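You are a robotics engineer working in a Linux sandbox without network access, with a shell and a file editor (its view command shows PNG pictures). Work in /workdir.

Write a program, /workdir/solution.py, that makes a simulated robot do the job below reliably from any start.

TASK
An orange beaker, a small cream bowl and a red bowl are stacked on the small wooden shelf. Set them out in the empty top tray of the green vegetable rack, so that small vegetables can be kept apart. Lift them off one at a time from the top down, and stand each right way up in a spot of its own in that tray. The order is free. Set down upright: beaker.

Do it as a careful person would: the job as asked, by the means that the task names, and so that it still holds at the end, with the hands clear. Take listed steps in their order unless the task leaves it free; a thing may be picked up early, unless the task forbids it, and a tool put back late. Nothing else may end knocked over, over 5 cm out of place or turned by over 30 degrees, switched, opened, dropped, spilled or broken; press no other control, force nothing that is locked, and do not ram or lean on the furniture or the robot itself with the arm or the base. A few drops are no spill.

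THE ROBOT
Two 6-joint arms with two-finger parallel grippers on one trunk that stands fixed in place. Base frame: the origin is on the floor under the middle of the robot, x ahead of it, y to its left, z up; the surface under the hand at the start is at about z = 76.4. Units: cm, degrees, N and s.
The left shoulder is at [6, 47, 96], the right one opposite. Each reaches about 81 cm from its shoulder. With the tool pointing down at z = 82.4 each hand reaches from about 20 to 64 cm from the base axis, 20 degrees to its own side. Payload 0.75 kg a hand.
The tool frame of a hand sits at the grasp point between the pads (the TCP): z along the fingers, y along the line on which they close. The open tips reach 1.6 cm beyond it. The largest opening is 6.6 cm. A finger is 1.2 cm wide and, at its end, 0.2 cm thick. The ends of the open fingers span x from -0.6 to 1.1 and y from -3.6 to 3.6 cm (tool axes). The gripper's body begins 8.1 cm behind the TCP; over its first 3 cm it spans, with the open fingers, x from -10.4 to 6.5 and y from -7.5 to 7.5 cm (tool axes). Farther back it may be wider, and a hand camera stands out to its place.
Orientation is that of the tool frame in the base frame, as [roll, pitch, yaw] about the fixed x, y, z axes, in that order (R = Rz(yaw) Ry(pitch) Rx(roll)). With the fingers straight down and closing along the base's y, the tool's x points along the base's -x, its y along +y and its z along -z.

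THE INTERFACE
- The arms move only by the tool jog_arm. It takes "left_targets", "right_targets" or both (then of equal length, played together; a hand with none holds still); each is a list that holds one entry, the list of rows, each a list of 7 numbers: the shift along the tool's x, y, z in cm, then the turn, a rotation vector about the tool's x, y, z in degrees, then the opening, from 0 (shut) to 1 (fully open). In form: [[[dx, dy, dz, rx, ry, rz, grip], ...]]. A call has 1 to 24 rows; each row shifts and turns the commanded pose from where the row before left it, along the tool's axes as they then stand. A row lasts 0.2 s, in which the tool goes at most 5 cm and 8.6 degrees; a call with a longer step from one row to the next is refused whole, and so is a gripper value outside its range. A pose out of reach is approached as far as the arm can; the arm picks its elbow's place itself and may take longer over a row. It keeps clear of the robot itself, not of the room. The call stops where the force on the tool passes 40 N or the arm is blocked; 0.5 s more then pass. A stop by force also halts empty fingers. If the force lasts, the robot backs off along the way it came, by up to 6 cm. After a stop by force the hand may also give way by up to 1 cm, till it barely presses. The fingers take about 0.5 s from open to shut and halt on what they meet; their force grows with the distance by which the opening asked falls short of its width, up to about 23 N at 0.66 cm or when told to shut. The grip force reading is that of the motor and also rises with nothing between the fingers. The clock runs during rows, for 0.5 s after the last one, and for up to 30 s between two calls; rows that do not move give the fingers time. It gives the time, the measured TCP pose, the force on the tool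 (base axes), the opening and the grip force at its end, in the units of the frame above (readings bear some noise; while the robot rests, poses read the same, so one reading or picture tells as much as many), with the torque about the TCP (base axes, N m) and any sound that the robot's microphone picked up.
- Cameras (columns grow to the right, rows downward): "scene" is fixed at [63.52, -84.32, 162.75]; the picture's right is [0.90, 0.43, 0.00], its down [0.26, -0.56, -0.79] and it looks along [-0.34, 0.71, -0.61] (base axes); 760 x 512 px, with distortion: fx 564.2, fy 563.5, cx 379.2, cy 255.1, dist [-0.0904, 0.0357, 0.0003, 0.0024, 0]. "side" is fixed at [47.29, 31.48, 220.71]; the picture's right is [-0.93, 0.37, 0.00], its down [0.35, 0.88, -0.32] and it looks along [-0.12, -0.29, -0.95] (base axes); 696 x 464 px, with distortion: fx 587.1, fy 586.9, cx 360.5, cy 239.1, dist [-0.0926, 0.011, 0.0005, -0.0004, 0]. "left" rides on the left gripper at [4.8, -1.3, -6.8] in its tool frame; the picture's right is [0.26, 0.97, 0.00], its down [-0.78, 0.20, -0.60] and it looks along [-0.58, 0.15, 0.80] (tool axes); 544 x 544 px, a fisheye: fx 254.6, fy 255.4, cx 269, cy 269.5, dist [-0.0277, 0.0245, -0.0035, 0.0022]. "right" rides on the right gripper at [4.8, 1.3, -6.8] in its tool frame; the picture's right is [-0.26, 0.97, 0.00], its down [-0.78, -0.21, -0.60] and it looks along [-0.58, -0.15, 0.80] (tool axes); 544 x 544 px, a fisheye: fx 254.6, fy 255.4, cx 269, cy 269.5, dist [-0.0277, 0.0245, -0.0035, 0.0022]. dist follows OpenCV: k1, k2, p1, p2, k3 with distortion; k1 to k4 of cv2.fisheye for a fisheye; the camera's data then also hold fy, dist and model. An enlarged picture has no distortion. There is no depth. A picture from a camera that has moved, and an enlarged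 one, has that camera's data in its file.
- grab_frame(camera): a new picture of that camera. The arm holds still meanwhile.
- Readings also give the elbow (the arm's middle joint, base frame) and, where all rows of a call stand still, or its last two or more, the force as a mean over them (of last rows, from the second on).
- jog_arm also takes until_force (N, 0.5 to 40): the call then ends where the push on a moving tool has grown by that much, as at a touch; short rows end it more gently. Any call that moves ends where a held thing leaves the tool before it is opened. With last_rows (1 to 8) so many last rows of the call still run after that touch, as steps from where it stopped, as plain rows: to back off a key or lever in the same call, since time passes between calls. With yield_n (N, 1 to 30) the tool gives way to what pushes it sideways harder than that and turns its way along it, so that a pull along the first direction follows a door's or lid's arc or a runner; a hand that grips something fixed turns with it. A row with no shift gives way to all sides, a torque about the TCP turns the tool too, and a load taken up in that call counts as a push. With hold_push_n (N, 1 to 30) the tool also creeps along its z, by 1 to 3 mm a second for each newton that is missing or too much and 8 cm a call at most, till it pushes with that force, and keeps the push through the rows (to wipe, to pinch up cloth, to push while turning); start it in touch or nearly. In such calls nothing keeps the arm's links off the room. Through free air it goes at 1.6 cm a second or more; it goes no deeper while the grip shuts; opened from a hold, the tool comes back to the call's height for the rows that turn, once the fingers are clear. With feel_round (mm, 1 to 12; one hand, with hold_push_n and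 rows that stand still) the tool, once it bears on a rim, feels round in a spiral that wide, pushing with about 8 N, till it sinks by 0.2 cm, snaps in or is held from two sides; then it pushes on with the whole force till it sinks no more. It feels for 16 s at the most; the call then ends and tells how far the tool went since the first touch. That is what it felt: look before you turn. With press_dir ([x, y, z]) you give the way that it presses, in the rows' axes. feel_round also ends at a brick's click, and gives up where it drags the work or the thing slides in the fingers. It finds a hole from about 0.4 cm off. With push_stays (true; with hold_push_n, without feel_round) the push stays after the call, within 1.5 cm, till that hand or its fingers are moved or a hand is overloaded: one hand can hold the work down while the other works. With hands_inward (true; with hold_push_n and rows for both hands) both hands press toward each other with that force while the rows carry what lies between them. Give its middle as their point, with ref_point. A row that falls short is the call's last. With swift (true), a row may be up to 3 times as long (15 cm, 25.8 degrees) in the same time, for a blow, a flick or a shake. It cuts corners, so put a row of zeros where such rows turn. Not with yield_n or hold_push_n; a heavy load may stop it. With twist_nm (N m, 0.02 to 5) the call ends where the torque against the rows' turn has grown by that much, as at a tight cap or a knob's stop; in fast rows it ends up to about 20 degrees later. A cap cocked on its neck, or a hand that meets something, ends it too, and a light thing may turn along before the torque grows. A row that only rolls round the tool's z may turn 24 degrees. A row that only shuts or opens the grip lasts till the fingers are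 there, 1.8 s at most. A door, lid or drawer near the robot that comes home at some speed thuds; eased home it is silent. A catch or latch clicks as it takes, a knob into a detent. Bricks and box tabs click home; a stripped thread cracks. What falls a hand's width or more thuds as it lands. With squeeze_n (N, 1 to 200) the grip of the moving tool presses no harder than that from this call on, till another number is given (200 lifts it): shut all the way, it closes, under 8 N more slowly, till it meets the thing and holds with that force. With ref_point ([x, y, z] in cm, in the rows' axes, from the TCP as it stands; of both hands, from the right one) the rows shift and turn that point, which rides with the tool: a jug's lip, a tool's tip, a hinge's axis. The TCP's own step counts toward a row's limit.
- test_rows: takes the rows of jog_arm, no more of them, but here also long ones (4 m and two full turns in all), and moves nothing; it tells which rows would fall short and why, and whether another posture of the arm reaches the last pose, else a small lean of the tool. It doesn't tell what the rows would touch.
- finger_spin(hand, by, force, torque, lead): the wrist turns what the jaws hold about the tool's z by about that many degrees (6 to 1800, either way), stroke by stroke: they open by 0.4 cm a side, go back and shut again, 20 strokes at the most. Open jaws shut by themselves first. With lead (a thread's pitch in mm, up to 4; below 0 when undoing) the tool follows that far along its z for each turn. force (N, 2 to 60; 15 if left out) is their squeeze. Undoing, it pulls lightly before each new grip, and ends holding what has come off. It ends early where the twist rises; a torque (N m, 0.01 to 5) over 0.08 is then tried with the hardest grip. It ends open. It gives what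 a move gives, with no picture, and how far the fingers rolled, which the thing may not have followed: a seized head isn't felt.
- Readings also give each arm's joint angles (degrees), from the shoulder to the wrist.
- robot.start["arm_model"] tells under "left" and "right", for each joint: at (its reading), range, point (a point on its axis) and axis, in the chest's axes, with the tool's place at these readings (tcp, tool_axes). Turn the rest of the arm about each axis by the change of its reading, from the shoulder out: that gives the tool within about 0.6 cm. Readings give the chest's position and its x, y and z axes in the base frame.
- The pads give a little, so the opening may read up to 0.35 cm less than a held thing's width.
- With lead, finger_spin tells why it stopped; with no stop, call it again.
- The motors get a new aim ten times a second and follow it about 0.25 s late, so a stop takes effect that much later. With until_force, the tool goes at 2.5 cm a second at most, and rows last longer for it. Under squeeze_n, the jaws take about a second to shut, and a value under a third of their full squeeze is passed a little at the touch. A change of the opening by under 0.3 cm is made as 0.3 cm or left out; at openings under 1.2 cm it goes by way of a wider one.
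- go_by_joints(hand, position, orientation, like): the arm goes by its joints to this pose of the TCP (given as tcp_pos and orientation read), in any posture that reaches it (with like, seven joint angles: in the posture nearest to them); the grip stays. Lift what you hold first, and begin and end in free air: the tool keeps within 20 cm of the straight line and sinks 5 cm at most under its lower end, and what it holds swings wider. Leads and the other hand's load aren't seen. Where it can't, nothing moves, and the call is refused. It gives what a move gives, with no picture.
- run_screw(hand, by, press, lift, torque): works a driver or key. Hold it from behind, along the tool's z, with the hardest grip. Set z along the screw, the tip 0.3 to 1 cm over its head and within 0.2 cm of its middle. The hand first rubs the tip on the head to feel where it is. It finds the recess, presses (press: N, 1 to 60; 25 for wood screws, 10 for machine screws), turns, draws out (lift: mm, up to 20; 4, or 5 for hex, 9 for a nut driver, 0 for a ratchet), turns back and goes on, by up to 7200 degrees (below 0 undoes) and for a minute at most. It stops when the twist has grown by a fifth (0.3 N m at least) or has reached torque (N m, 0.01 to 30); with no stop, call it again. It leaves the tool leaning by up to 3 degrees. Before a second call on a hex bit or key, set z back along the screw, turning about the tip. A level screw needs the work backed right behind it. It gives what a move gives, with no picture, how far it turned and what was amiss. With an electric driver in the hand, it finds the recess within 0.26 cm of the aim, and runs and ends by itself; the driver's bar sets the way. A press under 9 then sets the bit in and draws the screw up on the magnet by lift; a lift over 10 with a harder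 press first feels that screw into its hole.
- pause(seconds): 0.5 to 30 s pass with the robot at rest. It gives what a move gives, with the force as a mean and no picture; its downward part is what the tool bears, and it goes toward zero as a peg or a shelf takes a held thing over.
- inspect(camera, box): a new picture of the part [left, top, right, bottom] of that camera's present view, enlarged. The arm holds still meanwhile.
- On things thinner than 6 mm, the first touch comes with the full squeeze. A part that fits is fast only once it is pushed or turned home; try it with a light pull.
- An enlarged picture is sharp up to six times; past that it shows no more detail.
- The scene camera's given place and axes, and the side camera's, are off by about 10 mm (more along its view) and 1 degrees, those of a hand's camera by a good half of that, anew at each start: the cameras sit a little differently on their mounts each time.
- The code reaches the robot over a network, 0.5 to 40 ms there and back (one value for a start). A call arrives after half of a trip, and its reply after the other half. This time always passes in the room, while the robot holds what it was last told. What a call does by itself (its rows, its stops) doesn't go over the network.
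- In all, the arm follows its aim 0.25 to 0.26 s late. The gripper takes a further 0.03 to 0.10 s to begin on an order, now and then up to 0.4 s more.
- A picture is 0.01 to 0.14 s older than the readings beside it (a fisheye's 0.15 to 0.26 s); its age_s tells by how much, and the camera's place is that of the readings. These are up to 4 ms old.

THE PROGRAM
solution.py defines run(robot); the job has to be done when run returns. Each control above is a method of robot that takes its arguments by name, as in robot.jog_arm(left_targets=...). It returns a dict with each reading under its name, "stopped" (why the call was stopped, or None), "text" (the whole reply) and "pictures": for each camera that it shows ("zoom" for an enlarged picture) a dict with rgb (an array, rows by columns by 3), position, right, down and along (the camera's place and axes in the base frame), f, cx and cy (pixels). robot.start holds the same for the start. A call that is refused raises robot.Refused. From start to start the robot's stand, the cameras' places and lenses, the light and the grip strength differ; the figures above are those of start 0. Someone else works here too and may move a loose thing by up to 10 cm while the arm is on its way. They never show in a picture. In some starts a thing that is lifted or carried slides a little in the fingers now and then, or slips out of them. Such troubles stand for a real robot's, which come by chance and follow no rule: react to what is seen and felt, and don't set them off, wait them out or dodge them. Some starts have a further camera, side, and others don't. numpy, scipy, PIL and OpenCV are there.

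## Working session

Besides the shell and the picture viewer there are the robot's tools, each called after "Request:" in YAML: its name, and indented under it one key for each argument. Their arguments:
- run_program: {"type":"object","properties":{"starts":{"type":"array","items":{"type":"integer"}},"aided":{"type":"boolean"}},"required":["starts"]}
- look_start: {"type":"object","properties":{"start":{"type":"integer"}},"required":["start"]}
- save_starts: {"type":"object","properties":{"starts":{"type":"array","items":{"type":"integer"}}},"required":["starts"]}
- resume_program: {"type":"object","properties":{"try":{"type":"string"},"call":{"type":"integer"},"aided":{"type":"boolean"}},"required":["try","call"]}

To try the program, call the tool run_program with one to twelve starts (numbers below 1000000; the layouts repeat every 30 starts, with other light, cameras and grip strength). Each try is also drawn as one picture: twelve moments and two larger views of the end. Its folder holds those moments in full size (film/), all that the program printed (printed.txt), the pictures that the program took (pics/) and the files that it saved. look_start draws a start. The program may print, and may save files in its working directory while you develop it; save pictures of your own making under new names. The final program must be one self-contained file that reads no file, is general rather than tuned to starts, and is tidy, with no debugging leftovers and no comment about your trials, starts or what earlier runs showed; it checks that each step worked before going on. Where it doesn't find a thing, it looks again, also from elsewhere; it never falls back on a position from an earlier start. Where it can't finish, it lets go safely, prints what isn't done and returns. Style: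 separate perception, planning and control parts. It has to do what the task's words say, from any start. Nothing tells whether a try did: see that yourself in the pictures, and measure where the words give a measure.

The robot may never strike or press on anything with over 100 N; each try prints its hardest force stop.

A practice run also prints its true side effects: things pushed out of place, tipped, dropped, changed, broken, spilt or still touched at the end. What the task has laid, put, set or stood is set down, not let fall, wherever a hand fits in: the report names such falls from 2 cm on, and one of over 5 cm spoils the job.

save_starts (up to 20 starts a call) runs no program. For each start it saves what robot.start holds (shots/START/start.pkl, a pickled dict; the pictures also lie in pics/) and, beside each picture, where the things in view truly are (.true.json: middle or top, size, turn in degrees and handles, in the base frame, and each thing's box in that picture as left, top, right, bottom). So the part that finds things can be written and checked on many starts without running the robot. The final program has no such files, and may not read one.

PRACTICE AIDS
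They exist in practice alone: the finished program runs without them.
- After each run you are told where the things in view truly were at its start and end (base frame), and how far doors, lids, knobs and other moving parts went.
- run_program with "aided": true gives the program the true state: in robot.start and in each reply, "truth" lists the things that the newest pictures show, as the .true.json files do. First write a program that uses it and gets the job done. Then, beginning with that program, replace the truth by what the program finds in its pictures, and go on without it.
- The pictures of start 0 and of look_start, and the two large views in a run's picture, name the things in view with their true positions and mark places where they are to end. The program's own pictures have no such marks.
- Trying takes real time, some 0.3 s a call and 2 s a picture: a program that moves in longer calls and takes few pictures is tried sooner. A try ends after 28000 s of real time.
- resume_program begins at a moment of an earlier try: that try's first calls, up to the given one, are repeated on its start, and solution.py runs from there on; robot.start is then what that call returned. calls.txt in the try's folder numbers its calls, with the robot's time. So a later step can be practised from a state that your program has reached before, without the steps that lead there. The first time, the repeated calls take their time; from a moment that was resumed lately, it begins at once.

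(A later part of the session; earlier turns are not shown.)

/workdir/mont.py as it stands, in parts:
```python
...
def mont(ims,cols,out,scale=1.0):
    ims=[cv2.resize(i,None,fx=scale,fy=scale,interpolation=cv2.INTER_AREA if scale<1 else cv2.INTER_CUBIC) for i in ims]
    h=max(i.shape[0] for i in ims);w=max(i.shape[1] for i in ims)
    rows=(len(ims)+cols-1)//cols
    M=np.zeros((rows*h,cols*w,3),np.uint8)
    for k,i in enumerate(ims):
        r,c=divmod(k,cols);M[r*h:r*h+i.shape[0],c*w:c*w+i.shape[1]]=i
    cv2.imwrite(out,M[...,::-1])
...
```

```bash
cd /workdir && ls && cat src/00_head.py && cat build.sh
```

```text
__pycache__
build.sh
devlib.py
finger.pkl
kin.py
mont.py
pics
rim0.py
runs
shots
sol.py
solution.py
src
start0
t1.py
t10.py
t11.py
t2.py
t3.py
t4.py
t5.py
t6.py
t7.py
t8.py
t9.py
tools_list.py
v
"""Unstack a beaker and two bowls from a shelf and stand them apart in the top tray of a rack.

Lengths are in cm and positions in the robot's base frame unless a name says otherwise.
"""
from dataclasses import dataclass, replace

import cv2
import numpy as np
from scipy.spatial.transform import Rotation

UP = np.array([0.0, 0.0, 1.0])
HANDS = ("left", "right")


# ======================================================================================
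# What is known beforehand: the make of the things and of the hand
# ======================================================================================

@dataclass(frozen=True)
class Ware:
    """A round, open vessel. Colour features are weights on the logarithms of R, G and B."""
    name: str
    radius: float        # to the middle of the rim's band
    half_band: float     # half the width of that band
    height: float
    foot_radius: float
    flare: float         # degrees between the wall under the rim and the axis
    bite: float          # how far under the rim the fingertips hold it
    inner_edge: tuple    # the feature that rises from the inside to the rim
    outer_edge: tuple    # the feature that rises from the outside to the rim


BEAKER = Ware("beaker", 3.52, 0.08, 10.0, 2.85, 4.0, 2.0, (1, 0, 0), (1.5, -1, 0))
CREAM = Ware("cream bowl", 5.83, 0.11, 5.6, 3.2, 12.0, 1.8, (1, 0.5, -0.7), (1, 0, 0))
RED = Ware("red bowl", 7.25, 0.11, 6.1, 4.0, 12.0, 2.0, (1, -1, 0), (1, -1, 0))
TOP_DOWN = (BEAKER, CREAM, RED)

TRAY_HALF = np.array([27.2, 14.2])   # half the length and width of the walls' top
TRAY_WALL = 6.6                      # height of the walls over the tray's floor
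TRAY_POST = 11.0                     # height of the corner posts over it
WORK_HEIGHT = 76.4                   # rough height of the surface in front of the robot

FULL_GAP = 6.6
TIP_Z = 1.63                         # the fingertips, in the tool's axes
TIP_X = (-0.05, 0.92)
TIP_THICKNESS = 0.23
EDGE_SLOPES = (-0.36, 0.20)          # widening of a finger along x, per cm back from its tip
PAD_SLOPE, BACK_SLOPE = 0.10, 0.44   # the same for its inner and outer face, along y


# ======================================================================================
# Geometry
# ======================================================================================

def unit(v):
    v = np.asarray(v, float)
    return v / np.linalg.norm(v, axis=-1, keepdims=True)


def ramp(x, low, high):
    """0 up to low, 1 from high on, linear between."""
    return np.clip((x - low) / (high - low), 0.0, 1.0)


def turn(vector):
    """Matrix of a rotation vector in radians."""
    return Rotation.from_rotvec(vector).as_matrix()


def turn_vector(matrix):
    return Rotation.from_matrix(matrix).as_rotvec()


def turn_between(a, b):
    """The least rotation that takes direction a to direction b."""
    axis = np.cross(a, b)
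    size = np.linalg.norm(axis)
    return np.eye(3) if size < 1e-9 else turn(axis / size * np.arctan2(size, a @ b))


def angle_between(a, b):
    return float(np.degrees(np.arccos(np.clip(unit(a) @ unit(b), -1.0, 1.0))))


def heading(degrees):
    return np.array([np.cos(np.radians(degrees)), np.sin(np.radians(degrees)), 0.0])


def bearing(v):
    return float(np.degrees(np.arctan2(v[1], v[0])))


def flat(v):
    return np.array([v[0], v[1], 0.0])


def spokes(normal, count):
    """Unit vectors all round a normal; (..., 3) gives (..., count, 3)."""
    normal = np.asarray(normal, float)
    helper = np.where(np.abs(normal[..., 1:2]) < 0.9, [0.0, 1.0, 0.0], [0.0, 0.0, 1.0])
    u = unit(np.cross(helper, normal))
    v = np.cross(normal, u)
    angles = np.linspace(0, 2 * np.pi, count, endpoint=False)[:, None]
    return np.cos(angles) * u[..., None, :] + np.sin(angles) * v[..., None, :]


@dataclass(frozen=True)
class Pose:
    pos: np.ndarray
    rot: np.ndarray

    def apply(self, points):
        return np.asarray(points, float) @ self.rot.T + self.pos

    def local(self, points):
        return (np.asarray(points, float) - self.pos) @ self.rot

    def __matmul__(self, other):
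        return Pose(self.apply(other.pos), self.rot @ other.rot)

    def inverse(self):
        return Pose(-self.rot.T @ self.pos, self.rot.T)

    def shifted(self, by):
        return Pose(self.pos + by, self.rot)

    def turned(self, matrix, about=None):
        """Turned in the base's axes about a point (its own origin if none is given)."""
        about = self.pos if about is None else about
        return Pose(about + matrix @ (self.pos - about), matrix @ self.rot)

    def toward(self, other, part):
        swing = turn_vector(self.rot.T @ other.rot)
        return Pose(self.pos + part * (other.pos - self.pos), self.rot @ turn(part * swing))

    def distance(self, other):
        """(cm, degrees) to another pose."""
        return (float(np.linalg.norm(other.pos - self.pos)),
                float(np.degrees(np.linalg.norm(turn_vector(self.rot.T @ other.rot)))))


def axes_from(z, y):
    z = unit(z)
    y = unit(y - z * (y @ z))
    return np.column_stack([np.cross(y, z), y, z])


@dataclass(frozen=True)
class Rim:
    """A ware's pose: the middle of its rim and its axis, which points out of the opening."""
    ware: Ware
    centre: np.ndarray
    axis: np.ndarray
    support: float = 0.0    # share of the rim in sight that shows a rim
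    extent: float = 0.0     # share of the whole rim that does

    @property
    def tilt(self):
        return angle_between(self.axis, UP)

    @property
    def foot(self):
        return self.centre - self.ware.height * self.axis

    def moved(self, pose):
        return replace(self, centre=pose.apply(self.centre), axis=pose.rot @ self.axis)


@dataclass(frozen=True)
class Tray:
    """The tray's pose: origin in the middle of its floor, x along its length, z up."""
    pose: Pose

    @property
    def floor(self):
        return float(self.pose.pos[2])

    def margin(self, point):
        """How far a point lies inside the walls, seen from above."""
        return np.min(TRAY_HALF - np.abs(self.pose.local(point)[..., :2]), axis=-1)

cat src/*.py > ${1:-sol.py}
```

```bash
cd /workdir && cat src/10_perception.py
```

```text
# ======================================================================================
# Perception
# ======================================================================================

class View:
    """A picture with its camera: projection, rays and colours."""

    def __init__(self, picture):
        self.rgb = picture["rgb"]
        self.log = cv2.GaussianBlur(np.log(self.rgb.astype(np.float32) + 15), (0, 0), 0.6)
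        axes = np.column_stack([picture[key] for key in ("right", "down", "along")])
        self.pose = Pose(np.array(picture["position"], float), Rotation.from_matrix(axes).as_matrix())
        self.focal = np.array([picture["f"], picture.get("fy", picture["f"])], float)
        self.middle = np.array([picture["cx"], picture["cy"]], float)
        self.model = picture.get("model")
        self.dist = picture.get("dist")
        self.clear = np.zeros(self.rgb.shape[:2], np.uint8)
        self.clear[2:-2, 2:-2] = 1
        if self.model == "fisheye":
            rows, columns = np.indices(self.clear.shape)
            reach = np.hypot(columns - self.middle[0], rows - self.middle[1])
            self.clear[reach > 1.08 * self.focal[0]] = 0

    def _bend(self, r2):
        if self.model == "fisheye":
            k = self.dist
            return 1 + r2 * (k[0] + r2 * (k[1] + r2 * (k[2] + r2 * k[3])))
        if self.model == "radial":
            r2 = np.minimum(r2, 1.0)
            return 1 + r2 * (self.dist[0] + r2 * (self.dist[1] + r2 * self.dist[4]))
        return np.ones_like(r2)

    def project(self, points, pose=None):
        local = (pose or self.pose).local(points)
        xy, z = local[..., :2], local[..., 2:]
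        if self.model == "fisheye":
            off = np.linalg.norm(xy, axis=-1, keepdims=True) + 1e-9
            xy = xy * np.minimum(np.arctan2(off, z), 1.7) / off
        else:
            xy = xy / np.maximum(z, 1e-3)
        return xy * self._bend(np.sum(xy ** 2, axis=-1, keepdims=True)) * self.focal + self.middle

    def rays(self, pixels):
        bent = (np.asarray(pixels, float) - self.middle) / self.focal
        xy = bent
        for _ in range(6):
            xy = bent / self._bend(np.sum(xy ** 2, axis=-1, keepdims=True))
        off = np.linalg.norm(xy, axis=-1, keepdims=True) + 1e-9
        angle = off if self.model == "fisheye" else np.arctan(off)
        return np.concatenate([xy / off * np.sin(angle), np.cos(angle)], axis=-1) @ self.pose.rot.T

    def colours(self, pixels):
        """Logarithms of R, G and B at any array of pixel positions."""
        listed = np.clip(pixels, -10, 1e4).reshape(-1, 2).astype(np.float32)
        padded = np.concatenate([listed, np.zeros((-len(listed) % 512, 2), np.float32)])
        values = cv2.remap(self.log, padded.reshape(-1, 512, 2), None, cv2.INTER_LINEAR,
                           borderMode=cv2.BORDER_REPLICATE)
        return values.reshape(-1, 3)[:len(listed)].reshape(*pixels.shape[:-1], 3)

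    def shows(self, pixels):
        """Whether pixel positions lie in the picture and are not hidden."""
        rows, columns = self.clear.shape
        u = np.clip(np.rint(pixels[..., 0]), 0, columns - 1).astype(int)
        v = np.clip(np.rint(pixels[..., 1]), 0, rows - 1).astype(int)
        return self.clear[v, u] > 0

    def hide(self, points):
        """Marks what lies behind the convex hull of some points as hidden."""
        points = points[self.pose.local(points)[:, 2] > 0.1]
        if len(points) >= 3:
            hull = cv2.convexHull(np.clip(self.project(points), -2e4, 2e4).astype(np.int32))
            cv2.fillConvexPoly(self.clear, hull, 0)
            cv2.polylines(self.clear, [hull], True, 0, 5)


def red_over_green(colours):
    return colours[..., 0] - colours[..., 1]


def green_over_blue(colours):
    return colours[..., 1] - colours[..., 2]


def rim_coloured(ware, colours):
    """From 0 to 1: how well colours suit a ware's rim."""
    a, b = red_over_green(colours), green_over_blue(colours)
    if ware is BEAKER:
        return ramp(a, 0.25, 0.4) * ramp(b, 0.2, 0.35)
    if ware is CREAM:
        return ramp(a, -0.25, -0.12) * (1 - ramp(a, 0.22, 0.35)) * (1 - ramp(b, 0.5, 0.7))
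    return ramp(a, 0.2, 0.45) * ramp(a - b, 0.0, 0.2)


def greenness(colours):
    return ramp(-red_over_green(colours), 0.2, 0.4) * ramp(green_over_blue(colours), 0.0, 0.12)


def across(pixels, beside):
    """Unit normals of a line in the picture, given points on it and points a little further along it."""
    along = unit(beside - pixels + 1e-9)
    return np.stack([along[..., 1], -along[..., 0]], axis=-1)


def best_offsets(pixels, normals, reach, evidence):
    """Slides points along their normals to where evidence(points, normals) is highest."""
    offsets = np.linspace(-reach, reach, int(min(8 * reach, 60)) + 1)
    scores = evidence(pixels[:, None] + offsets[:, None] * normals[:, None], normals[:, None])
    best = (scores - 1e-3 * np.abs(offsets)).argmax(axis=1)
    return pixels + offsets[best, None] * normals, scores.max(axis=1)


def fit_edges(predict, start, spread, found, normals, weights, scale):
    """Robust Gauss-Newton fit of parameters (prior: 0 +- spread) to edge points in a picture."""
    x = np.array(start, float)
    for _ in range(4):
        pixels = predict(x)
        errors = np.sum((pixels - found) * normals, axis=1)
        slopes = np.stack([np.sum((predict(x + 1e-4 * step) - pixels) * normals, axis=1) / 1e-4
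                           for step in np.eye(len(x))], axis=1)
        w = weights / (1 + (errors / scale) ** 2)
        x -= np.linalg.solve(slopes.T @ (slopes * w[:, None]) + np.diag(spread ** -2.0),
                             slopes.T @ (errors * w) + x / spread ** 2)
    return x, np.sum((predict(x) - found) * normals, axis=1)


# ---- The hand camera's place on its mount, from the outline of the fingers -------------

def finger_point(side, gap, back, edge, outer):
    """A point on one of a finger's long edges, so far back from its tip (tool axes)."""
    y = TIP_THICKNESS + BACK_SLOPE * back if outer else PAD_SLOPE * back
    return np.array([TIP_X[edge] + EDGE_SLOPES[edge] * back, side * (gap / 2 + y), TIP_Z - back])


def finger_hull(side, gap):
    wedge = [finger_point(side, gap, back, edge, outer)
             for back in np.linspace(0, 5.5, 12) for edge in (0, 1) for outer in (False, True)]
    return np.array(wedge)


def finger_root(side, gap):
    return np.array([[x, side * (gap / 2 + y), z] for x in np.linspace(-2.6, 3.0, 5)
                     for y in (0.55, 1.6, 2.7) for z in (-3.7, -5.0, -7.5)])


def finger_outline(gap):
    """Points on the fingers' outline as the hand camera sees it, with the way that it runs."""
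    points, ways = [], []
    for side in (-1, 1):
        lines = [((0, 1, True), (3.0, 1, True), 14), ((0, 0, False), (0, 1, False), 4),
                 ((4.5, 0, False), (0, 0, False), 14)]
        for first, last, count in lines:
            a, b = finger_point(side, gap, *first), finger_point(side, gap, *last)
            points += [a + part * (b - a) for part in np.arange(1, count + 1) / (count + 1)]
            ways += [side * unit(b - a)] * count
    return np.array(points), np.array(ways)


def fit_camera_mount(view, nominal, gap):
    """The camera's pose in the tool's axes, and the share of the fingers' outline that agrees with it."""
    points, ways = finger_outline(gap)

    def mount(x):
        return Pose(nominal.pos + x[:3], turn(x[3:]) @ nominal.rot)

    def brightening(pixels, normals, step):
        return (view.colours(pixels + step * normals).max(axis=-1)
                - view.colours(pixels - step * normals).max(axis=-1))

    def normals_for(pose):
        return across(view.project(points, pose), view.project(points + 0.01 * ways, pose))

    steps = np.arange(-2.1, 2.11, 0.15)
    shifts = np.stack(np.meshgrid(steps, steps[5:-5], steps), axis=-1).reshape(-1, 1, 3)
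    contrast = brightening(view.project(points[::2] - shifts, nominal), normals_for(nominal)[::2], 3.5)
    x = np.r_[shifts[np.clip(contrast, -0.3, 0.6).mean(axis=1).argmax(), 0], 0, 0, 0]
    spread = np.r_[np.full(3, 0.8), np.radians(np.full(3, 0.4))]
    for reach in (6, 3, 2):
        normals = normals_for(mount(x))
        found, strength = best_offsets(
            view.project(points, mount(x)), normals, reach,
            lambda p, n: np.exp(view.colours(p + 0.7 * n)).max(axis=-1) - np.exp(view.colours(p - 0.7 * n)).max(axis=-1))
        x, errors = fit_edges(lambda x: view.project(points, mount(x)), x, spread, found, normals,
                              ramp(strength, 3, 10), reach / 3)
    return mount(x), float(np.mean((np.abs(errors) < 1) & (strength > 4)))


# ---- Rims ---------------------------------------------------------------------------------

def rim_evidence(view, ware, pixels, normals, half, step=0.9):
    """How much the picture looks like the ware's rim at some pixels; normals point outward."""
    def rise(at, toward, feature):
        change = view.colours(pixels + (at + toward * step) * normals) - view.colours(pixels + (at - toward * step) * normals)
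        return np.tanh(change @ np.array(feature, np.float32) / 0.5)

    edges = rise(-half, 1, ware.inner_edge) + rise(half, -1, ware.outer_edge)
    return rim_coloured(ware, view.colours(pixels)) * edges


def rim_in_picture(view, ware, centre, axis, count):
    """Pixels round a rim, their outward normals and the band's half width there."""
    ring = spokes(axis, count)
    pixels = view.project(centre[..., None, :] + ware.radius * ring)
    normals = across(np.roll(pixels, 1, axis=-2), np.roll(pixels, -1, axis=-2))
    outer = view.project(centre[..., None, :] + (ware.radius + ware.half_band) * ring)
    half = np.sum((outer - pixels) * normals, axis=-1, keepdims=True)
    return pixels, normals * np.where(half < 0, -1, 1), np.maximum(np.abs(half), 0.8)


def refine_rim(view, guess, axis_spread=8.0, reaches=(6, 3, 2), axis_prior=None):
    """Fits a rim to the picture from a guess. axis_spread (degrees) ties its axis to axis_prior."""
    ware, count = guess.ware, 120
    prior = guess.axis if axis_prior is None else axis_prior
    tilts, level_ring = spokes(prior, 4)[:2], spokes(prior, count)
    spread = np.r_[np.full(3, 10.0), np.full(2, np.radians(axis_spread))]

    def predict(x):
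        return view.project(guess.centre + x[:3] + ware.radius * level_ring @ turn(x[3:] @ tilts).T)

    x = np.r_[0, 0, 0, tilts @ turn_vector(turn_between(prior, guess.axis))]
    for reach in reaches:
        ring = level_ring @ turn(x[3:] @ tilts).T
        pixels = predict(x)
        normals = across(np.roll(pixels, 1, axis=0), np.roll(pixels, -1, axis=0))
        outer = view.project(guess.centre + x[:3] + (ware.radius + ware.half_band) * ring)
        half = np.sum((outer - pixels) * normals, axis=1, keepdims=True)
        normals, half = normals * np.where(half < 0, -1, 1), np.maximum(np.abs(half), 0.8)[:, None]
        found, strength = best_offsets(pixels, normals, reach, lambda p, n: rim_evidence(view, ware, p, n, half))
        in_sight = view.shows(pixels)
        x, errors = fit_edges(predict, x, spread, found, normals,
                              in_sight * ramp(strength, 0.12, 0.45), max(reach / 3, 0.7))
    agrees = in_sight & (np.abs(errors) < np.maximum(1.0, 0.5 * half.ravel())) & (strength > 0.2)
    return Rim(ware, guess.centre + x[:3], turn(x[3:] @ tilts) @ prior,
               float(agrees.sum() / max(in_sight.sum(), 1)), float(agrees.mean()))


def rim_pixels(view, ware):
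    """Pixels that could lie on the ware's rim, with the outward direction at each."""
    pixels, outward = [], []
    for feature, sign in ((ware.inner_edge, 1), (ware.outer_edge, -1)):
        image = view.log @ np.array(feature, np.float32)
        dx, dy = cv2.Sobel(image, cv2.CV_32F, 1, 0), cv2.Sobel(image, cv2.CV_32F, 0, 1)
        edges = cv2.Canny((dx * 200).astype(np.int16), (dy * 200).astype(np.int16), 90, 180, L2gradient=True)
        v, u = np.nonzero((edges > 0) & (view.clear > 0))
        rising = unit(np.stack([dx[v, u], dy[v, u]], axis=1) + 1e-9)
        pixels.append(np.stack([u, v], axis=1) + rising)
        outward.append(sign * rising)
    pixels, outward = np.concatenate(pixels), np.concatenate(outward)
    if len(pixels) == 0:
        return pixels, outward
    keep = rim_evidence(view, ware, pixels, outward, 1.0) > 0.25
    return pixels[keep], outward[keep]


def propose_rims(view, ware, pixels, outward, axis, plausible, rng, trials=60000):
    """Middles of rims with a given axis that run through three of the pixels, the way they face."""
    u, v = spokes(axis, 4)[:2]
    side = np.sign(np.mean(view.rays(pixels) @ axis))

    def on_plane(points):
        rays = view.rays(points)
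        depth = np.maximum(side * (rays @ axis), 0.05)
        return (rays @ u + 1j * (rays @ v)) / depth

    points = on_plane(pixels)
    facing = on_plane(pixels + outward) - points
    along = on_plane(pixels + outward[:, ::-1] * [1, -1]) - points
    normal = 1j * along / np.abs(along)
    normal *= np.sign((normal.conj() * facing).real)

    def fits(index, middle):
        spoke = points[index] - middle
        return (normal[index].conj() * spoke).real > 0.95 * np.abs(spoke)

    i, j = rng.integers(len(points), size=(2, trials))
    chord = points[j] - points[i]
    spread = normal[j] - normal[i]
    keep = (np.abs(spread) > 0.5) & ((chord.conj() * spread).real > 0.97 * np.abs(chord) * np.abs(spread))
    i, j = np.repeat(i[keep], 40), np.repeat(j[keep], 40)
    k = rng.integers(len(points), size=len(i))
    a, b = points[j] - points[i], points[k] - points[i]
    area = (a.conj() * b).imag
    keep = np.abs(area) > 0.2 * np.abs(a) * np.abs(b)
    i, j, k, a, b, area = i[keep], j[keep], k[keep], a[keep], b[keep], area[keep]
    middle = points[i] + (np.abs(a) ** 2 * b - np.abs(b) ** 2 * a) / (2j * area)
    keep = fits(i, middle) & fits(j, middle) & fits(k, middle)
    middle, size = middle[keep], np.abs(points[i] - middle)[keep]
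    ways = middle.real[:, None] * u + middle.imag[:, None] * v + side * axis
    centres = view.pose.pos + ways * (ware.radius / size)[:, None]
    return centres[plausible(centres)][:1500]


def find_rim(view, ware, axes, plausible, axis_spread=8.0):
    """The best rim of a ware with its axis near one of those given and a plausible middle, or None."""
    pixels, outward = rim_pixels(view, ware)
    if len(pixels) < 30:
        return None
    rng = np.random.default_rng(0)
    proposals = []
    for axis in axes:
        centres = propose_rims(view, ware, pixels, outward, axis, plausible, rng)
        if len(centres):
            ring, normals, half = rim_in_picture(view, ware, centres, axis, 40)
            scores = (rim_evidence(view, ware, ring, normals, half, 1.3) * view.shows(ring)).clip(0, 0.8).mean(axis=1)
            proposals += [(scores[n], Rim(ware, centres[n], axis)) for n in np.argsort(-scores)[:150]]
    tried, fitted = [], []
    for _, guess in sorted(proposals, key=lambda entry: -entry[0]):
        if len(tried) < 6 and all(np.linalg.norm(guess.centre - other) > 1.0 for other in tried):
            tried.append(guess.centre)
            fitted.append(refine_rim(view, guess, axis_spread, (8, 5, 3, 2)))
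    fitted = [rim for rim in fitted if plausible(rim.centre[None])[0]]
    return max(fitted, key=lambda rim: rim.extent * rim.support, default=None)
```

```bash
cd /workdir && cat devlib.py kin.py mont.py && cat solution.py
```

```text
import numpy as np, pickle, cv2
from scipy.spatial.transform import Rotation as Rot
np.set_printoptions(precision=2,suppress=True,linewidth=160)
def unit(v): v=np.asarray(v,float); return v/np.linalg.norm(v)
def pose(r,h): return np.array(r[h+'_tcp_pos']),Rot.from_euler('xyz',r[h+'_orientation'],degrees=True).as_matrix()
def frame(z,y):
    z=unit(z); y=np.asarray(y,float); y=unit(y-z*(y@z)); return np.column_stack([np.cross(y,z),y,z])
class Cam:
    def __init__(s,p):
        s.p=np.array(p['position'],float); s.R=np.column_stack([p['right'],p['down'],p['along']]).astype(float)
        s.f=p['f'];s.fy=p.get('fy',p['f']);s.cx=p['cx'];s.cy=p['cy'];s.dist=p.get('dist');s.model=p.get('model');s.rgb=p.get('rgb')
    def proj(s,P):
        X=(np.asarray(P,float)-s.p)@s.R
        return s.projc(X)
    def projc(s,X):
        x,y,z=X[...,0],X[...,1],X[...,2]
        if s.model=='fisheye':
            r=np.hypot(x,y)+1e-12;t=np.arctan2(r,z);k=s.dist
            td=t*(1+k[0]*t**2+k[1]*t**4+k[2]*t**6+k[3]*t**8);u=x*td/r;v=y*td/r
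        else:
            u=x/z;v=y/z
            if s.model=='radial':
                k1,k2,p1,p2,k3=s.dist;r2=u*u+v*v;g=1+k1*r2+k2*r2**2+k3*r2**3
                u,v=u*g+2*p1*u*v+p2*(r2+2*u*u),v*g+p1*(r2+2*v*v)+2*p2*u*v
        return np.stack([s.f*u+s.cx,s.fy*v+s.cy],-1)
    def rayc(s,px):
        px=np.asarray(px,float);u=(px[...,0]-s.cx)/s.f;v=(px[...,1]-s.cy)/s.fy
        if s.model=='fisheye':
            td=np.hypot(u,v)+1e-12;t=td.copy();k=s.dist
            for _ in range(12): t=td/(1+k[0]*t**2+k[1]*t**4+k[2]*t**6+k[3]*t**8)
            return np.stack([u/td*np.sin(t),v/td*np.sin(t),np.cos(t)],-1)
        if s.model=='radial':
            k1,k2,p1,p2,k3=s.dist;a,b=u.copy(),v.copy()
            for _ in range(12):
                r2=a*a+b*b;g=1+k1*r2+k2*r2**2+k3*r2**3
                a,b=(u-2*p1*a*b-p2*(r2+2*a*a))/g,(v-p1*(r2+2*b*b)-2*p2*a*b)/g
            u,v=a,b
        X=np.stack([u,v,np.ones_like(u)],-1);return X/np.linalg.norm(X,axis=-1,keepdims=True)
    def ray(s,px): return s.rayc(px)@s.R.T
    def onz(s,px,z):
        d=s.ray(px);return s.p+d*((z-s.p[2])/d[...,2])[...,None]
class Arm:
    def __init__(s,robot,h,log):
        s.robot=robot;s.h=h;s.p,s.R=pose(robot.start,h);s.g=1.0;s.r=robot.start;s.log=log
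    def go(s,p,R=None,g=None,step=3.0,turn=7.0,hold=0,**kw):
        p=np.asarray(p,float);R=s.R if R is None else R;g=s.g if g is None else g
        rv=Rot.from_matrix(s.R.T@R).as_rotvec()
        n=int(max(1,np.ceil(np.linalg.norm(p-s.p)/step),np.ceil(np.degrees(np.linalg.norm(rv))/turn)))
        rows=[];Rc=s.R
        for i in range(n):
            rows.append([*(Rc.T@(p-s.p)/n),*np.degrees(rv/n),g]);Rc=Rc@Rot.from_rotvec(rv/n).as_matrix()
        rows+=[[0,0,0,0,0,0,g]]*hold
        rows=[[float(x) for x in r] for r in rows]
        for i in range(0,len(rows),24):
            s.r=s.robot.jog_arm(**{s.h+'_targets':[rows[i:i+24]]},**kw)
            if s.r['stopped']: print('STOP',s.r['stopped']);break
        s.p,s.R,s.g=p,R,g
        s.log.append(dict(kind='go',h=s.h,p=p,R=R,g=g,r={k:v for k,v in s.r.items() if k!='pictures'}))
        return s.r
    def meas(s): return pose(s.r,s.h)
def zoom_at(robot,name,cam,P,half):
    u,v=cam.proj(P);H,W=cam.rgb.shape[:2]
    hw=half*W/H
    return robot.inspect(camera=name,box=[int(u-hw),int(v-half),int(u+hw),int(v+half)])['pictures']['zoom']
SH={'left':np.array([6,47,96.]),'right':np.array([6,-47,96.])}
def ik(h,p,R):
    w=p-R[:,2]*19.98-SH[h];a1=np.arctan2(w[1],w[0]);r=np.hypot(w[0],w[1]);d=np.hypot(r,w[2])
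    l1=np.hypot(5.95,30);l2=30.;off=np.arctan2(5.95,30)
    if d>l1+l2: return None
    th=np.arctan2(r,w[2]);A=np.arccos((l1*l1+d*d-l2*l2)/(2*l1*d));B=np.arccos((l2*l2+d*d-l1*l1)/(2*l2*d))
    a2=th-A-off;fo=th+B;a4=fo-a2
    F=Rot.from_euler('ZY',[a1,fo]).as_matrix()
    M=F.T@R
    a5,a6,a7=Rot.from_matrix(M).as_euler('ZYZ')
    s=-1 if h=='left' else 1
    return np.degrees([s*a1,a2,0,a4,s*a5,a6,s*a7])
def grasp(c,r,beta,phi,alpha,s,depth):
    b,f,a=np.radians([beta,phi,alpha]);Z=np.array([0,0,1.])
    er=np.array([np.cos(f),np.sin(f),0]);et=np.cross(Z,er)
    d=-(np.sin(b)*er+np.cos(b)*Z);n=np.cos(b)*er-np.sin(b)*Z
    R=frame(np.cos(a)*d-np.sin(a)*et,-s*n)
    return np.array(c)+r*er+depth*d-R[:,2]*1.6,R
import numpy as np,pickle
from scipy.spatial.transform import Rotation as Rot
def fk(model,q,chest=np.array([0,0,96.])):
    R=np.eye(3);t=np.zeros(3);pts=[]
    for a,p,ax,qq in zip(model['at'],model['point'],model['axis'],q):
        p=np.array(p);ax=np.array(ax)
        pts.append(R@p+t+chest)
        if np.linalg.norm(ax)<.5: continue
        Rj=Rot.from_rotvec(ax/np.linalg.norm(ax)*np.radians(qq-a)).as_matrix()
        t=t+R@(p-Rj@p);R=R@Rj
    return R@np.array(model['tcp'])+t+chest,R@np.array(model['tool_axes']).T,np.array(pts)
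if __name__=='__main__':
    np.set_printoptions(precision=3,suppress=True)
    for s in (0,3,7):
        st=pickle.load(open(f'shots/{s}/start.pkl','rb'))
        for h in ('left','right'):
            m=st['arm_model'][h]
            p,R,pts=fk(m,[0,0,0,90,0,0,0])
            print(s,h,p,R.ravel());print(pts[[1,3,4,5,6]].ravel())
import sys,pickle,numpy as np,cv2
def mont(ims,cols,out,scale=1.0):
    ims=[cv2.resize(i,None,fx=scale,fy=scale,interpolation=cv2.INTER_AREA if scale<1 else cv2.INTER_CUBIC) for i in ims]
    h=max(i.shape[0] for i in ims);w=max(i.shape[1] for i in ims)
    rows=(len(ims)+cols-1)//cols
    M=np.zeros((rows*h,cols*w,3),np.uint8)
    for k,i in enumerate(ims):
        r,c=divmod(k,cols);M[r*h:r*h+i.shape[0],c*w:c*w+i.shape[1]]=i
    cv2.imwrite(out,M[...,::-1])
if __name__=='__main__':
    cam=sys.argv[1];starts=[int(a) for a in sys.argv[2].split(',')]
    ims=[]
    for s in starts:
        im=pickle.load(open(f'shots/{s}/start.pkl','rb'))['pictures'][cam]['rgb'].copy()
        cv2.putText(im,str(s),(10,30),0,1,(255,255,0),2);ims.append(im)
    mont(ims,int(sys.argv[3]),'v/m_'+cam+'.png',float(sys.argv[4]))
import sys; sys.path.insert(0,'/workdir')
from devlib import *
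from kin import fk
def run(robot):
    log=[];L=Arm(robot,'left',log);Rr=Arm(robot,'right',log)
    y0=[t for t in robot.start['truth'] if t['name']=='beaker'][0]['centre'][1]
    m=robot.start['arm_model']['right']
    Rr.go([36,y0-44,108]);p,R=grasp([42,y0-34,92.8],5.9,12,-90,0,-1,1.5);Rr.go(p,R,g=0.0,hold=2)
    q0=ik('right',p,R);rec=[]
    for a in [0,2,2,1.6,1.2,.8,.4,0,-.4,-.8,-2,-2,-2,-1.6,-1.2,-.8,-.4,0,.4,.8]:
        q=q0+a*np.array([1,1,0,-1,1,1,1]);p,R,_=fk(m,q)
        r=Rr.go(p,R,hold=1);rec.append((q,np.array(r['right_joint angles']),r['right_ft_force'],r['right_torque']))
    # touch the tray floor with closed fingers
    p,R=grasp([42,y0-44,80],0,0,-90,0,-1,0);Rr.go(p+[0,0,10],R);r=Rr.go(p,R,hold=2)
    tr=[(p[2],r['right_tcp_pos'],r['right_ft_force'],None)]
    for k in range(12):
        r=Rr.go(Rr.p-[0,0,.4],hold=1);tr.append((Rr.p[2],r['right_tcp_pos'],r['right_ft_force'],r['stopped']))
    r=Rr.go(p+[0,0,3]);r=Rr.go(p,hold=2)
    r=robot.jog_arm(right_targets=[[[0,0,.4,0,0,0,0]]*14],until_force=4);tr.append(('uf',r['right_tcp_pos'],r['right_ft_force'],r['stopped']));txt=r['text']
    r=robot.jog_arm(right_targets=[[[0,0,0,0,0,0,0]]*2]);tr.append(('hold',r['right_tcp_pos'],r['right_ft_force'],r['stopped']))
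    r=robot.jog_arm(right_targets=[[[0,0,-1,0,0,0,0]]*5]);tr.append(('up5',r['right_tcp_pos'],r['right_ft_force'],r['stopped']))
    pickle.dump((rec,tr,txt),open('out.pkl','wb'))
```

```bash
cd /workdir && cat > t12.py <<'E'
from devlib import *
for s in (4,8):
    rec,tr,txt=pickle.load(open(f'runs/006_start{s}/out.pkl','rb'))
    print('start',s)
    for qc,qm,f,t in rec: print((qc-rec[0][0])[0].round(1), (qm-qc)[[0,1,3,4,5,6]], np.array(f))
    for x in tr: print(x[0] if isinstance(x[0],str) else round(x[0],2), np.array(x[1]),np.array(x[2]),x[3])
    if s==4: print(txt)
E
python3 t12.py
```

```text
start 4
0.0 [ -1.36  -2.53  -2.53   1.93   8.15 323.51] [2.  1.5 5.6]
2.0 [ -3.36  -4.53  -0.13   0.43   6.15 321.71] [3.7 1.7 4.9]
2.0 [ -3.36  -4.53   0.17   0.53   6.15 321.71] [4.8 3.9 5.6]
1.6 [ -3.26  -4.03  -0.23   0.93   6.45 321.71] [-3.4 -2.2  3.4]
1.2 [ -3.26  -3.63  -0.73   1.33   6.75 321.61] [-12.6  -7.8  -1.8]
0.8 [ -3.36  -3.23  -1.23   1.93   6.55 321.11] [-6.8 -3.5  0.1]
0.4 [ -3.26  -2.83  -2.13   2.33   6.95 321.11] [-7.5 -4.7 -0.3]
0.0 [ -3.46  -2.43  -2.73   2.73   7.35 320.91] [-13.9  -7.5  -2.2]
-0.4 [ -3.46  -2.03  -3.23   3.03   7.25 320.91] [-11.8  -6.4  -2.5]
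-0.8 [ -3.46  -1.63  -3.93   3.43   7.25 320.71] [-13.8  -8.4  -2.6]
-2.0 [ -3.86  -0.23  -5.73   4.83   7.55 319.81] [-13.3  -6.3  -2.2]
-2.0 [ -3.86  -0.23  -5.83   4.83   7.45 319.81] [-12.2  -6.4  -1.5]
-2.0 [ -3.86  -0.23  -5.83   4.83   7.45 319.81] [-11.   -6.3  -1. ]
-1.6 [ -4.06  -0.63  -5.53   4.43   7.05 319.61] [-6.1 -4.3 -1.8]
-1.2 [ -3.96  -0.93  -5.13   3.93   6.85 319.81] [ 1.8 -0.9  2.2]
-0.8 [ -3.76  -1.33  -4.43   3.53   6.45 320.61] [3.3 2.9 3. ]
-0.4 [ -3.66  -1.73  -3.83   3.03   6.25 320.71] [4.6 3.  2.9]
0.0 [ -3.76  -2.13  -3.33   2.53   6.55 320.81] [6.1 2.3 3.9]
0.4 [ -3.66  -2.43  -2.33   2.13   6.45 321.01] [-1.4 -0.8 -1.2]
0.8 [ -3.56  -2.83  -1.73   1.73   6.15 321.11] [4.  1.7 0.6]
81.6 [ 45.3  -20.16  85.71] [2.  0.2 4.9] None
81.2 [ 45.33 -20.15  85.26] [3.4 1.6 6.2] None
80.8 [ 45.35 -20.14  84.89] [3.6 1.6 5.2] None
80.4 [ 45.35 -20.14  84.44] [-1.6 -1.2  4.7] None
80.0 [ 45.46 -20.09  84.09] [1.7 1.1 5.6] None
79.6 [ 45.48 -20.05  83.66] [4.1 1.5 5.9] None
79.2 [ 45.53 -20.03  83.23] [3.1 1.8 6.1] None
78.8 [ 45.55 -20.01  82.84] [1.9 0.4 5.5] None
78.4 [ 45.51 -20.01  82.5 ] [3.8 2.2 5.5] None
78.0 [ 45.55 -20.    82.03] [2.6 0.9 5.3] None
77.6 [ 45.51 -19.95  81.67] [1.2 0.5 5.5] None
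77.2 [ 45.51 -19.94  81.22] [-1.5 -1.9  5. ] None
76.8 [ 45.53 -19.9   80.92] [ 0.7 -1.1  5.6] None
uf [ 45.26 -20.44  84.77] [-4.5 -1.1 -3.4] stopped in row 3 (right hand): the force on the tool changed by as much as was asked; the commanded pose now lies on the row's line, as far along as the tool got
hold [ 45.28 -20.43  84.79] [-3.5 -1.7 -3.2] None
up5 [ 44.8  -20.82  88.82] [-1.  -0.6 -9. ] None
clock: 42.2
left_tcp_pos: [27.42, 9.49, 113.44]
left_orientation: [179.3, -0.1, 179.9]
left_ft_force: [-7.9, 13.2, -12.9]
left_torque: [-0.34, -0.17, 0.01]
left_finger_gap: 6.6
left_grasp_force: 0.0
left_joint angles: [60.4, 19.4, 0.0, 49.0, -0.2, 112.4, 60.2]
left_elbow: [13.71, 33.5, 122.31]
right_tcp_pos: [45.26, -20.44, 84.77]
right_orientation: [-176.9, -5.9, 35.3]
right_ft_force: [-4.5, -1.1, -3.4]
right_torque: [0.16, -0.41, -0.03]
right_finger_gap: 0.0
right_grasp_force: 22.7
right_joint angles: [32.7, 28.2, 0.0, 91.9, 4.1, 54.2, 175.0]
right_elbow: [22.28, -36.5, 119.59]
right joints allow a turn about the tool's z of: [0.0, -350.0]
chest position: [0.0, -0.01, 96.0]
chest axes: [[1.0, 0.0, 0.0], [0.0, 1.0, 0.0], [0.0, 0.0, 1.0]]
stopped in row 3 (right hand): the force on the tool changed by as much as was asked; the commanded pose now lies on the row's line, as far along as the tool got
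start 8
0.0 [ -1.27  -2.28  -2.44   1.47   7.23 329.91] [1.  0.8 5.5]
2.0 [ -3.27  -4.18   0.06  -0.03   5.03 328.01] [ 0.1 -0.8  4.1]
2.0 [ -3.27  -4.18   0.06  -0.03   5.03 328.01] [ 1.  -0.6  2.7]
1.6 [ -3.07  -3.78  -0.34   0.37   5.13 328.21] [4.  2.9 6. ]
1.2 [ -3.17  -3.38  -0.74   0.77   5.53 328.01] [-2.4 -1.6  2.9]
0.8 [ -3.27  -2.98  -1.14   1.17   5.53 327.71] [-2.3  0.7  2.6]
0.4 [ -3.47  -2.58  -1.54   1.57   5.33 327.31] [3.1 2.3 4.4]
0.0 [ -3.57  -2.18  -1.94   1.97   5.63 327.01] [-2.8 -0.9 -0.5]
-0.4 [ -3.67  -1.68  -2.34   2.37   5.53 326.81] [-5.4 -1.3  0.5]
-0.8 [ -3.87  -1.28  -2.74   2.77   5.63 326.41] [-1.6  0.1  0.1]
-2.0 [ -3.97  -0.08  -4.14   3.87   6.03 326.11] [-8.6 -2.2 -2.4]
-2.0 [ -3.97  -0.08  -4.14   3.87   6.03 326.11] [-7.6 -2.5 -2.7]
-2.0 [ -3.97  -0.08  -4.24   3.87   6.03 326.11] [-6.5 -1.9 -3.4]
-1.6 [ -4.17  -0.48  -3.84   3.47   5.43 325.81] [ 2.1 -0.1  1.1]
-1.2 [ -4.07  -0.88  -3.44   2.97   5.53 326.11] [-6.1 -2.7 -3.4]
-0.8 [ -3.87  -1.28  -3.04   2.47   5.53 326.41] [-4.7 -3.1 -2.4]
-0.4 [ -3.97  -1.68  -2.64   2.27   5.33 326.21] [-1.9 -0.2  0.1]
0.0 [ -3.67  -2.08  -2.24   1.77   5.33 327.11] [ 0.2 -0.7  0.1]
0.4 [ -3.77  -2.48  -1.84   1.57   5.23 327.01] [1.5 0.  1.7]
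0.8 [ -3.57  -2.88  -1.34   1.17   5.03 327.31] [3.3 1.2 3.1]
81.6 [ 45.11 -26.    85.09] [2.2 1.  6.1] None
81.2 [ 45.12 -25.95  84.67] [2.1 1.3 6.2] None
80.8 [ 45.14 -25.91  84.26] [2.4 0.5 5.4] None
80.4 [ 45.17 -25.89  83.74] [-0.2  0.   5.5] None
80.0 [ 45.18 -25.84  83.4 ] [2.1 1.  5.6] None
79.6 [ 45.22 -25.79  83.09] [ 1.1 -0.4  5.3] None
79.2 [ 45.22 -25.79  82.66] [ 1.  -0.4  6. ] None
78.8 [ 45.26 -25.75  82.29] [ 0.5 -1.2  6. ] None
78.4 [ 45.3  -25.74  81.79] [0.1 0.2 5.7] None
78.0 [ 45.32 -25.7   81.45] [ 0.2 -0.9  5.9] None
77.6 [ 45.37 -25.66  81.08] [ 0.2 -1.2  6.2] None
77.2 [ 45.38 -25.64  80.64] [-1.9 -0.3  6.2] None
76.8 [ 45.4  -25.6   80.28] [ 0.  -0.9  6.4] None
uf [ 45.33 -25.55  79.38] [-4.8 -2.  -0.6] stopped in row 14 (right hand): the force on the tool changed by as much as was asked; the commanded pose now lies on the row's line, as far along as the tool got
hold [ 45.34 -25.55  79.38] [ 4.4  2.9 -0.2] None
up5 [ 44.6  -26.1   83.12] [ 0.2  0.5 -9.3] None
```

View /workdir/start0/pics/000_scene.png

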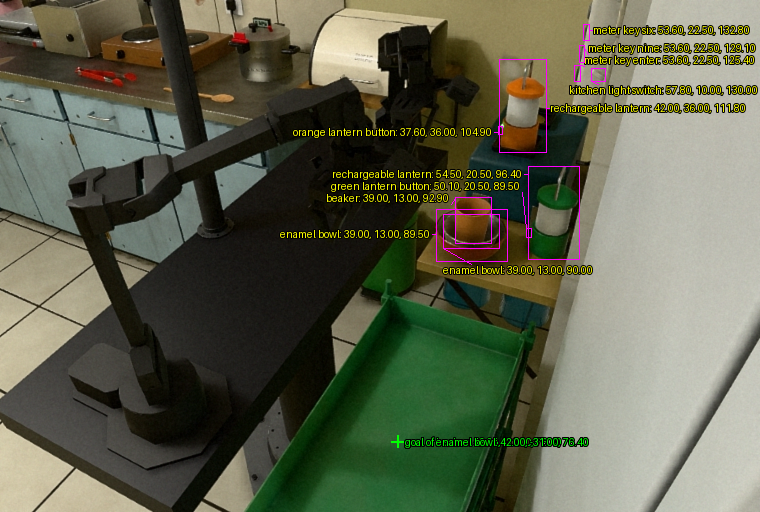

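```bash
cd /workdir && cat > t13.py <<'E'
from devlib import *
from mont import mont
ims=[]
for s in (0,3):
    out,log=pickle.load(open(f'runs/005_start{s}/out.pkl','rb'))
    for o in out:
        if o['tag'] in('tray','t6'):
            print(s,o['tag'],o['h'],o['p'],o['R'][:,2],o['R'][:,0],o['y0']); ims.append(o['pic']['rgb'])
mont(ims,4,'v/a.png',0.8)
E
python3 t13.py
```

```text
0 tray right [ 35.95 -30.93 108.02] [-0.  0. -1.] [-1.  0.  0.] 13.0
0 tray right [ 35.99 -31.01 107.97] [-0.01  0.   -1.  ] [-1.    0.    0.01] 13.0
0 tray right [ 39.93 -30.8  100.36] [ 0.01  0.01 -1.  ] [-0.01  1.    0.01] 13.0
0 t6 left [35.07 -7.67 96.47] [ 0.17 -0.3  -0.94] [0.87 0.5  0.  ] 13.0
3 tray right [ 36.05 -30.79 108.55] [ 0.01  0.01 -1.  ] [-1.    0.   -0.01] 13.0
3 tray right [ 36.07 -30.78 108.51] [ 0.01  0.01 -1.  ] [-1.    0.   -0.01] 13.0
3 tray right [ 39.9  -30.85 100.48] [ 0.01  0.01 -1.  ] [-0.01  1.    0.01] 13.0
3 t6 left [35.14 -7.44 95.37] [ 0.17 -0.28 -0.94] [0.87 0.5  0.01] 13.0
```

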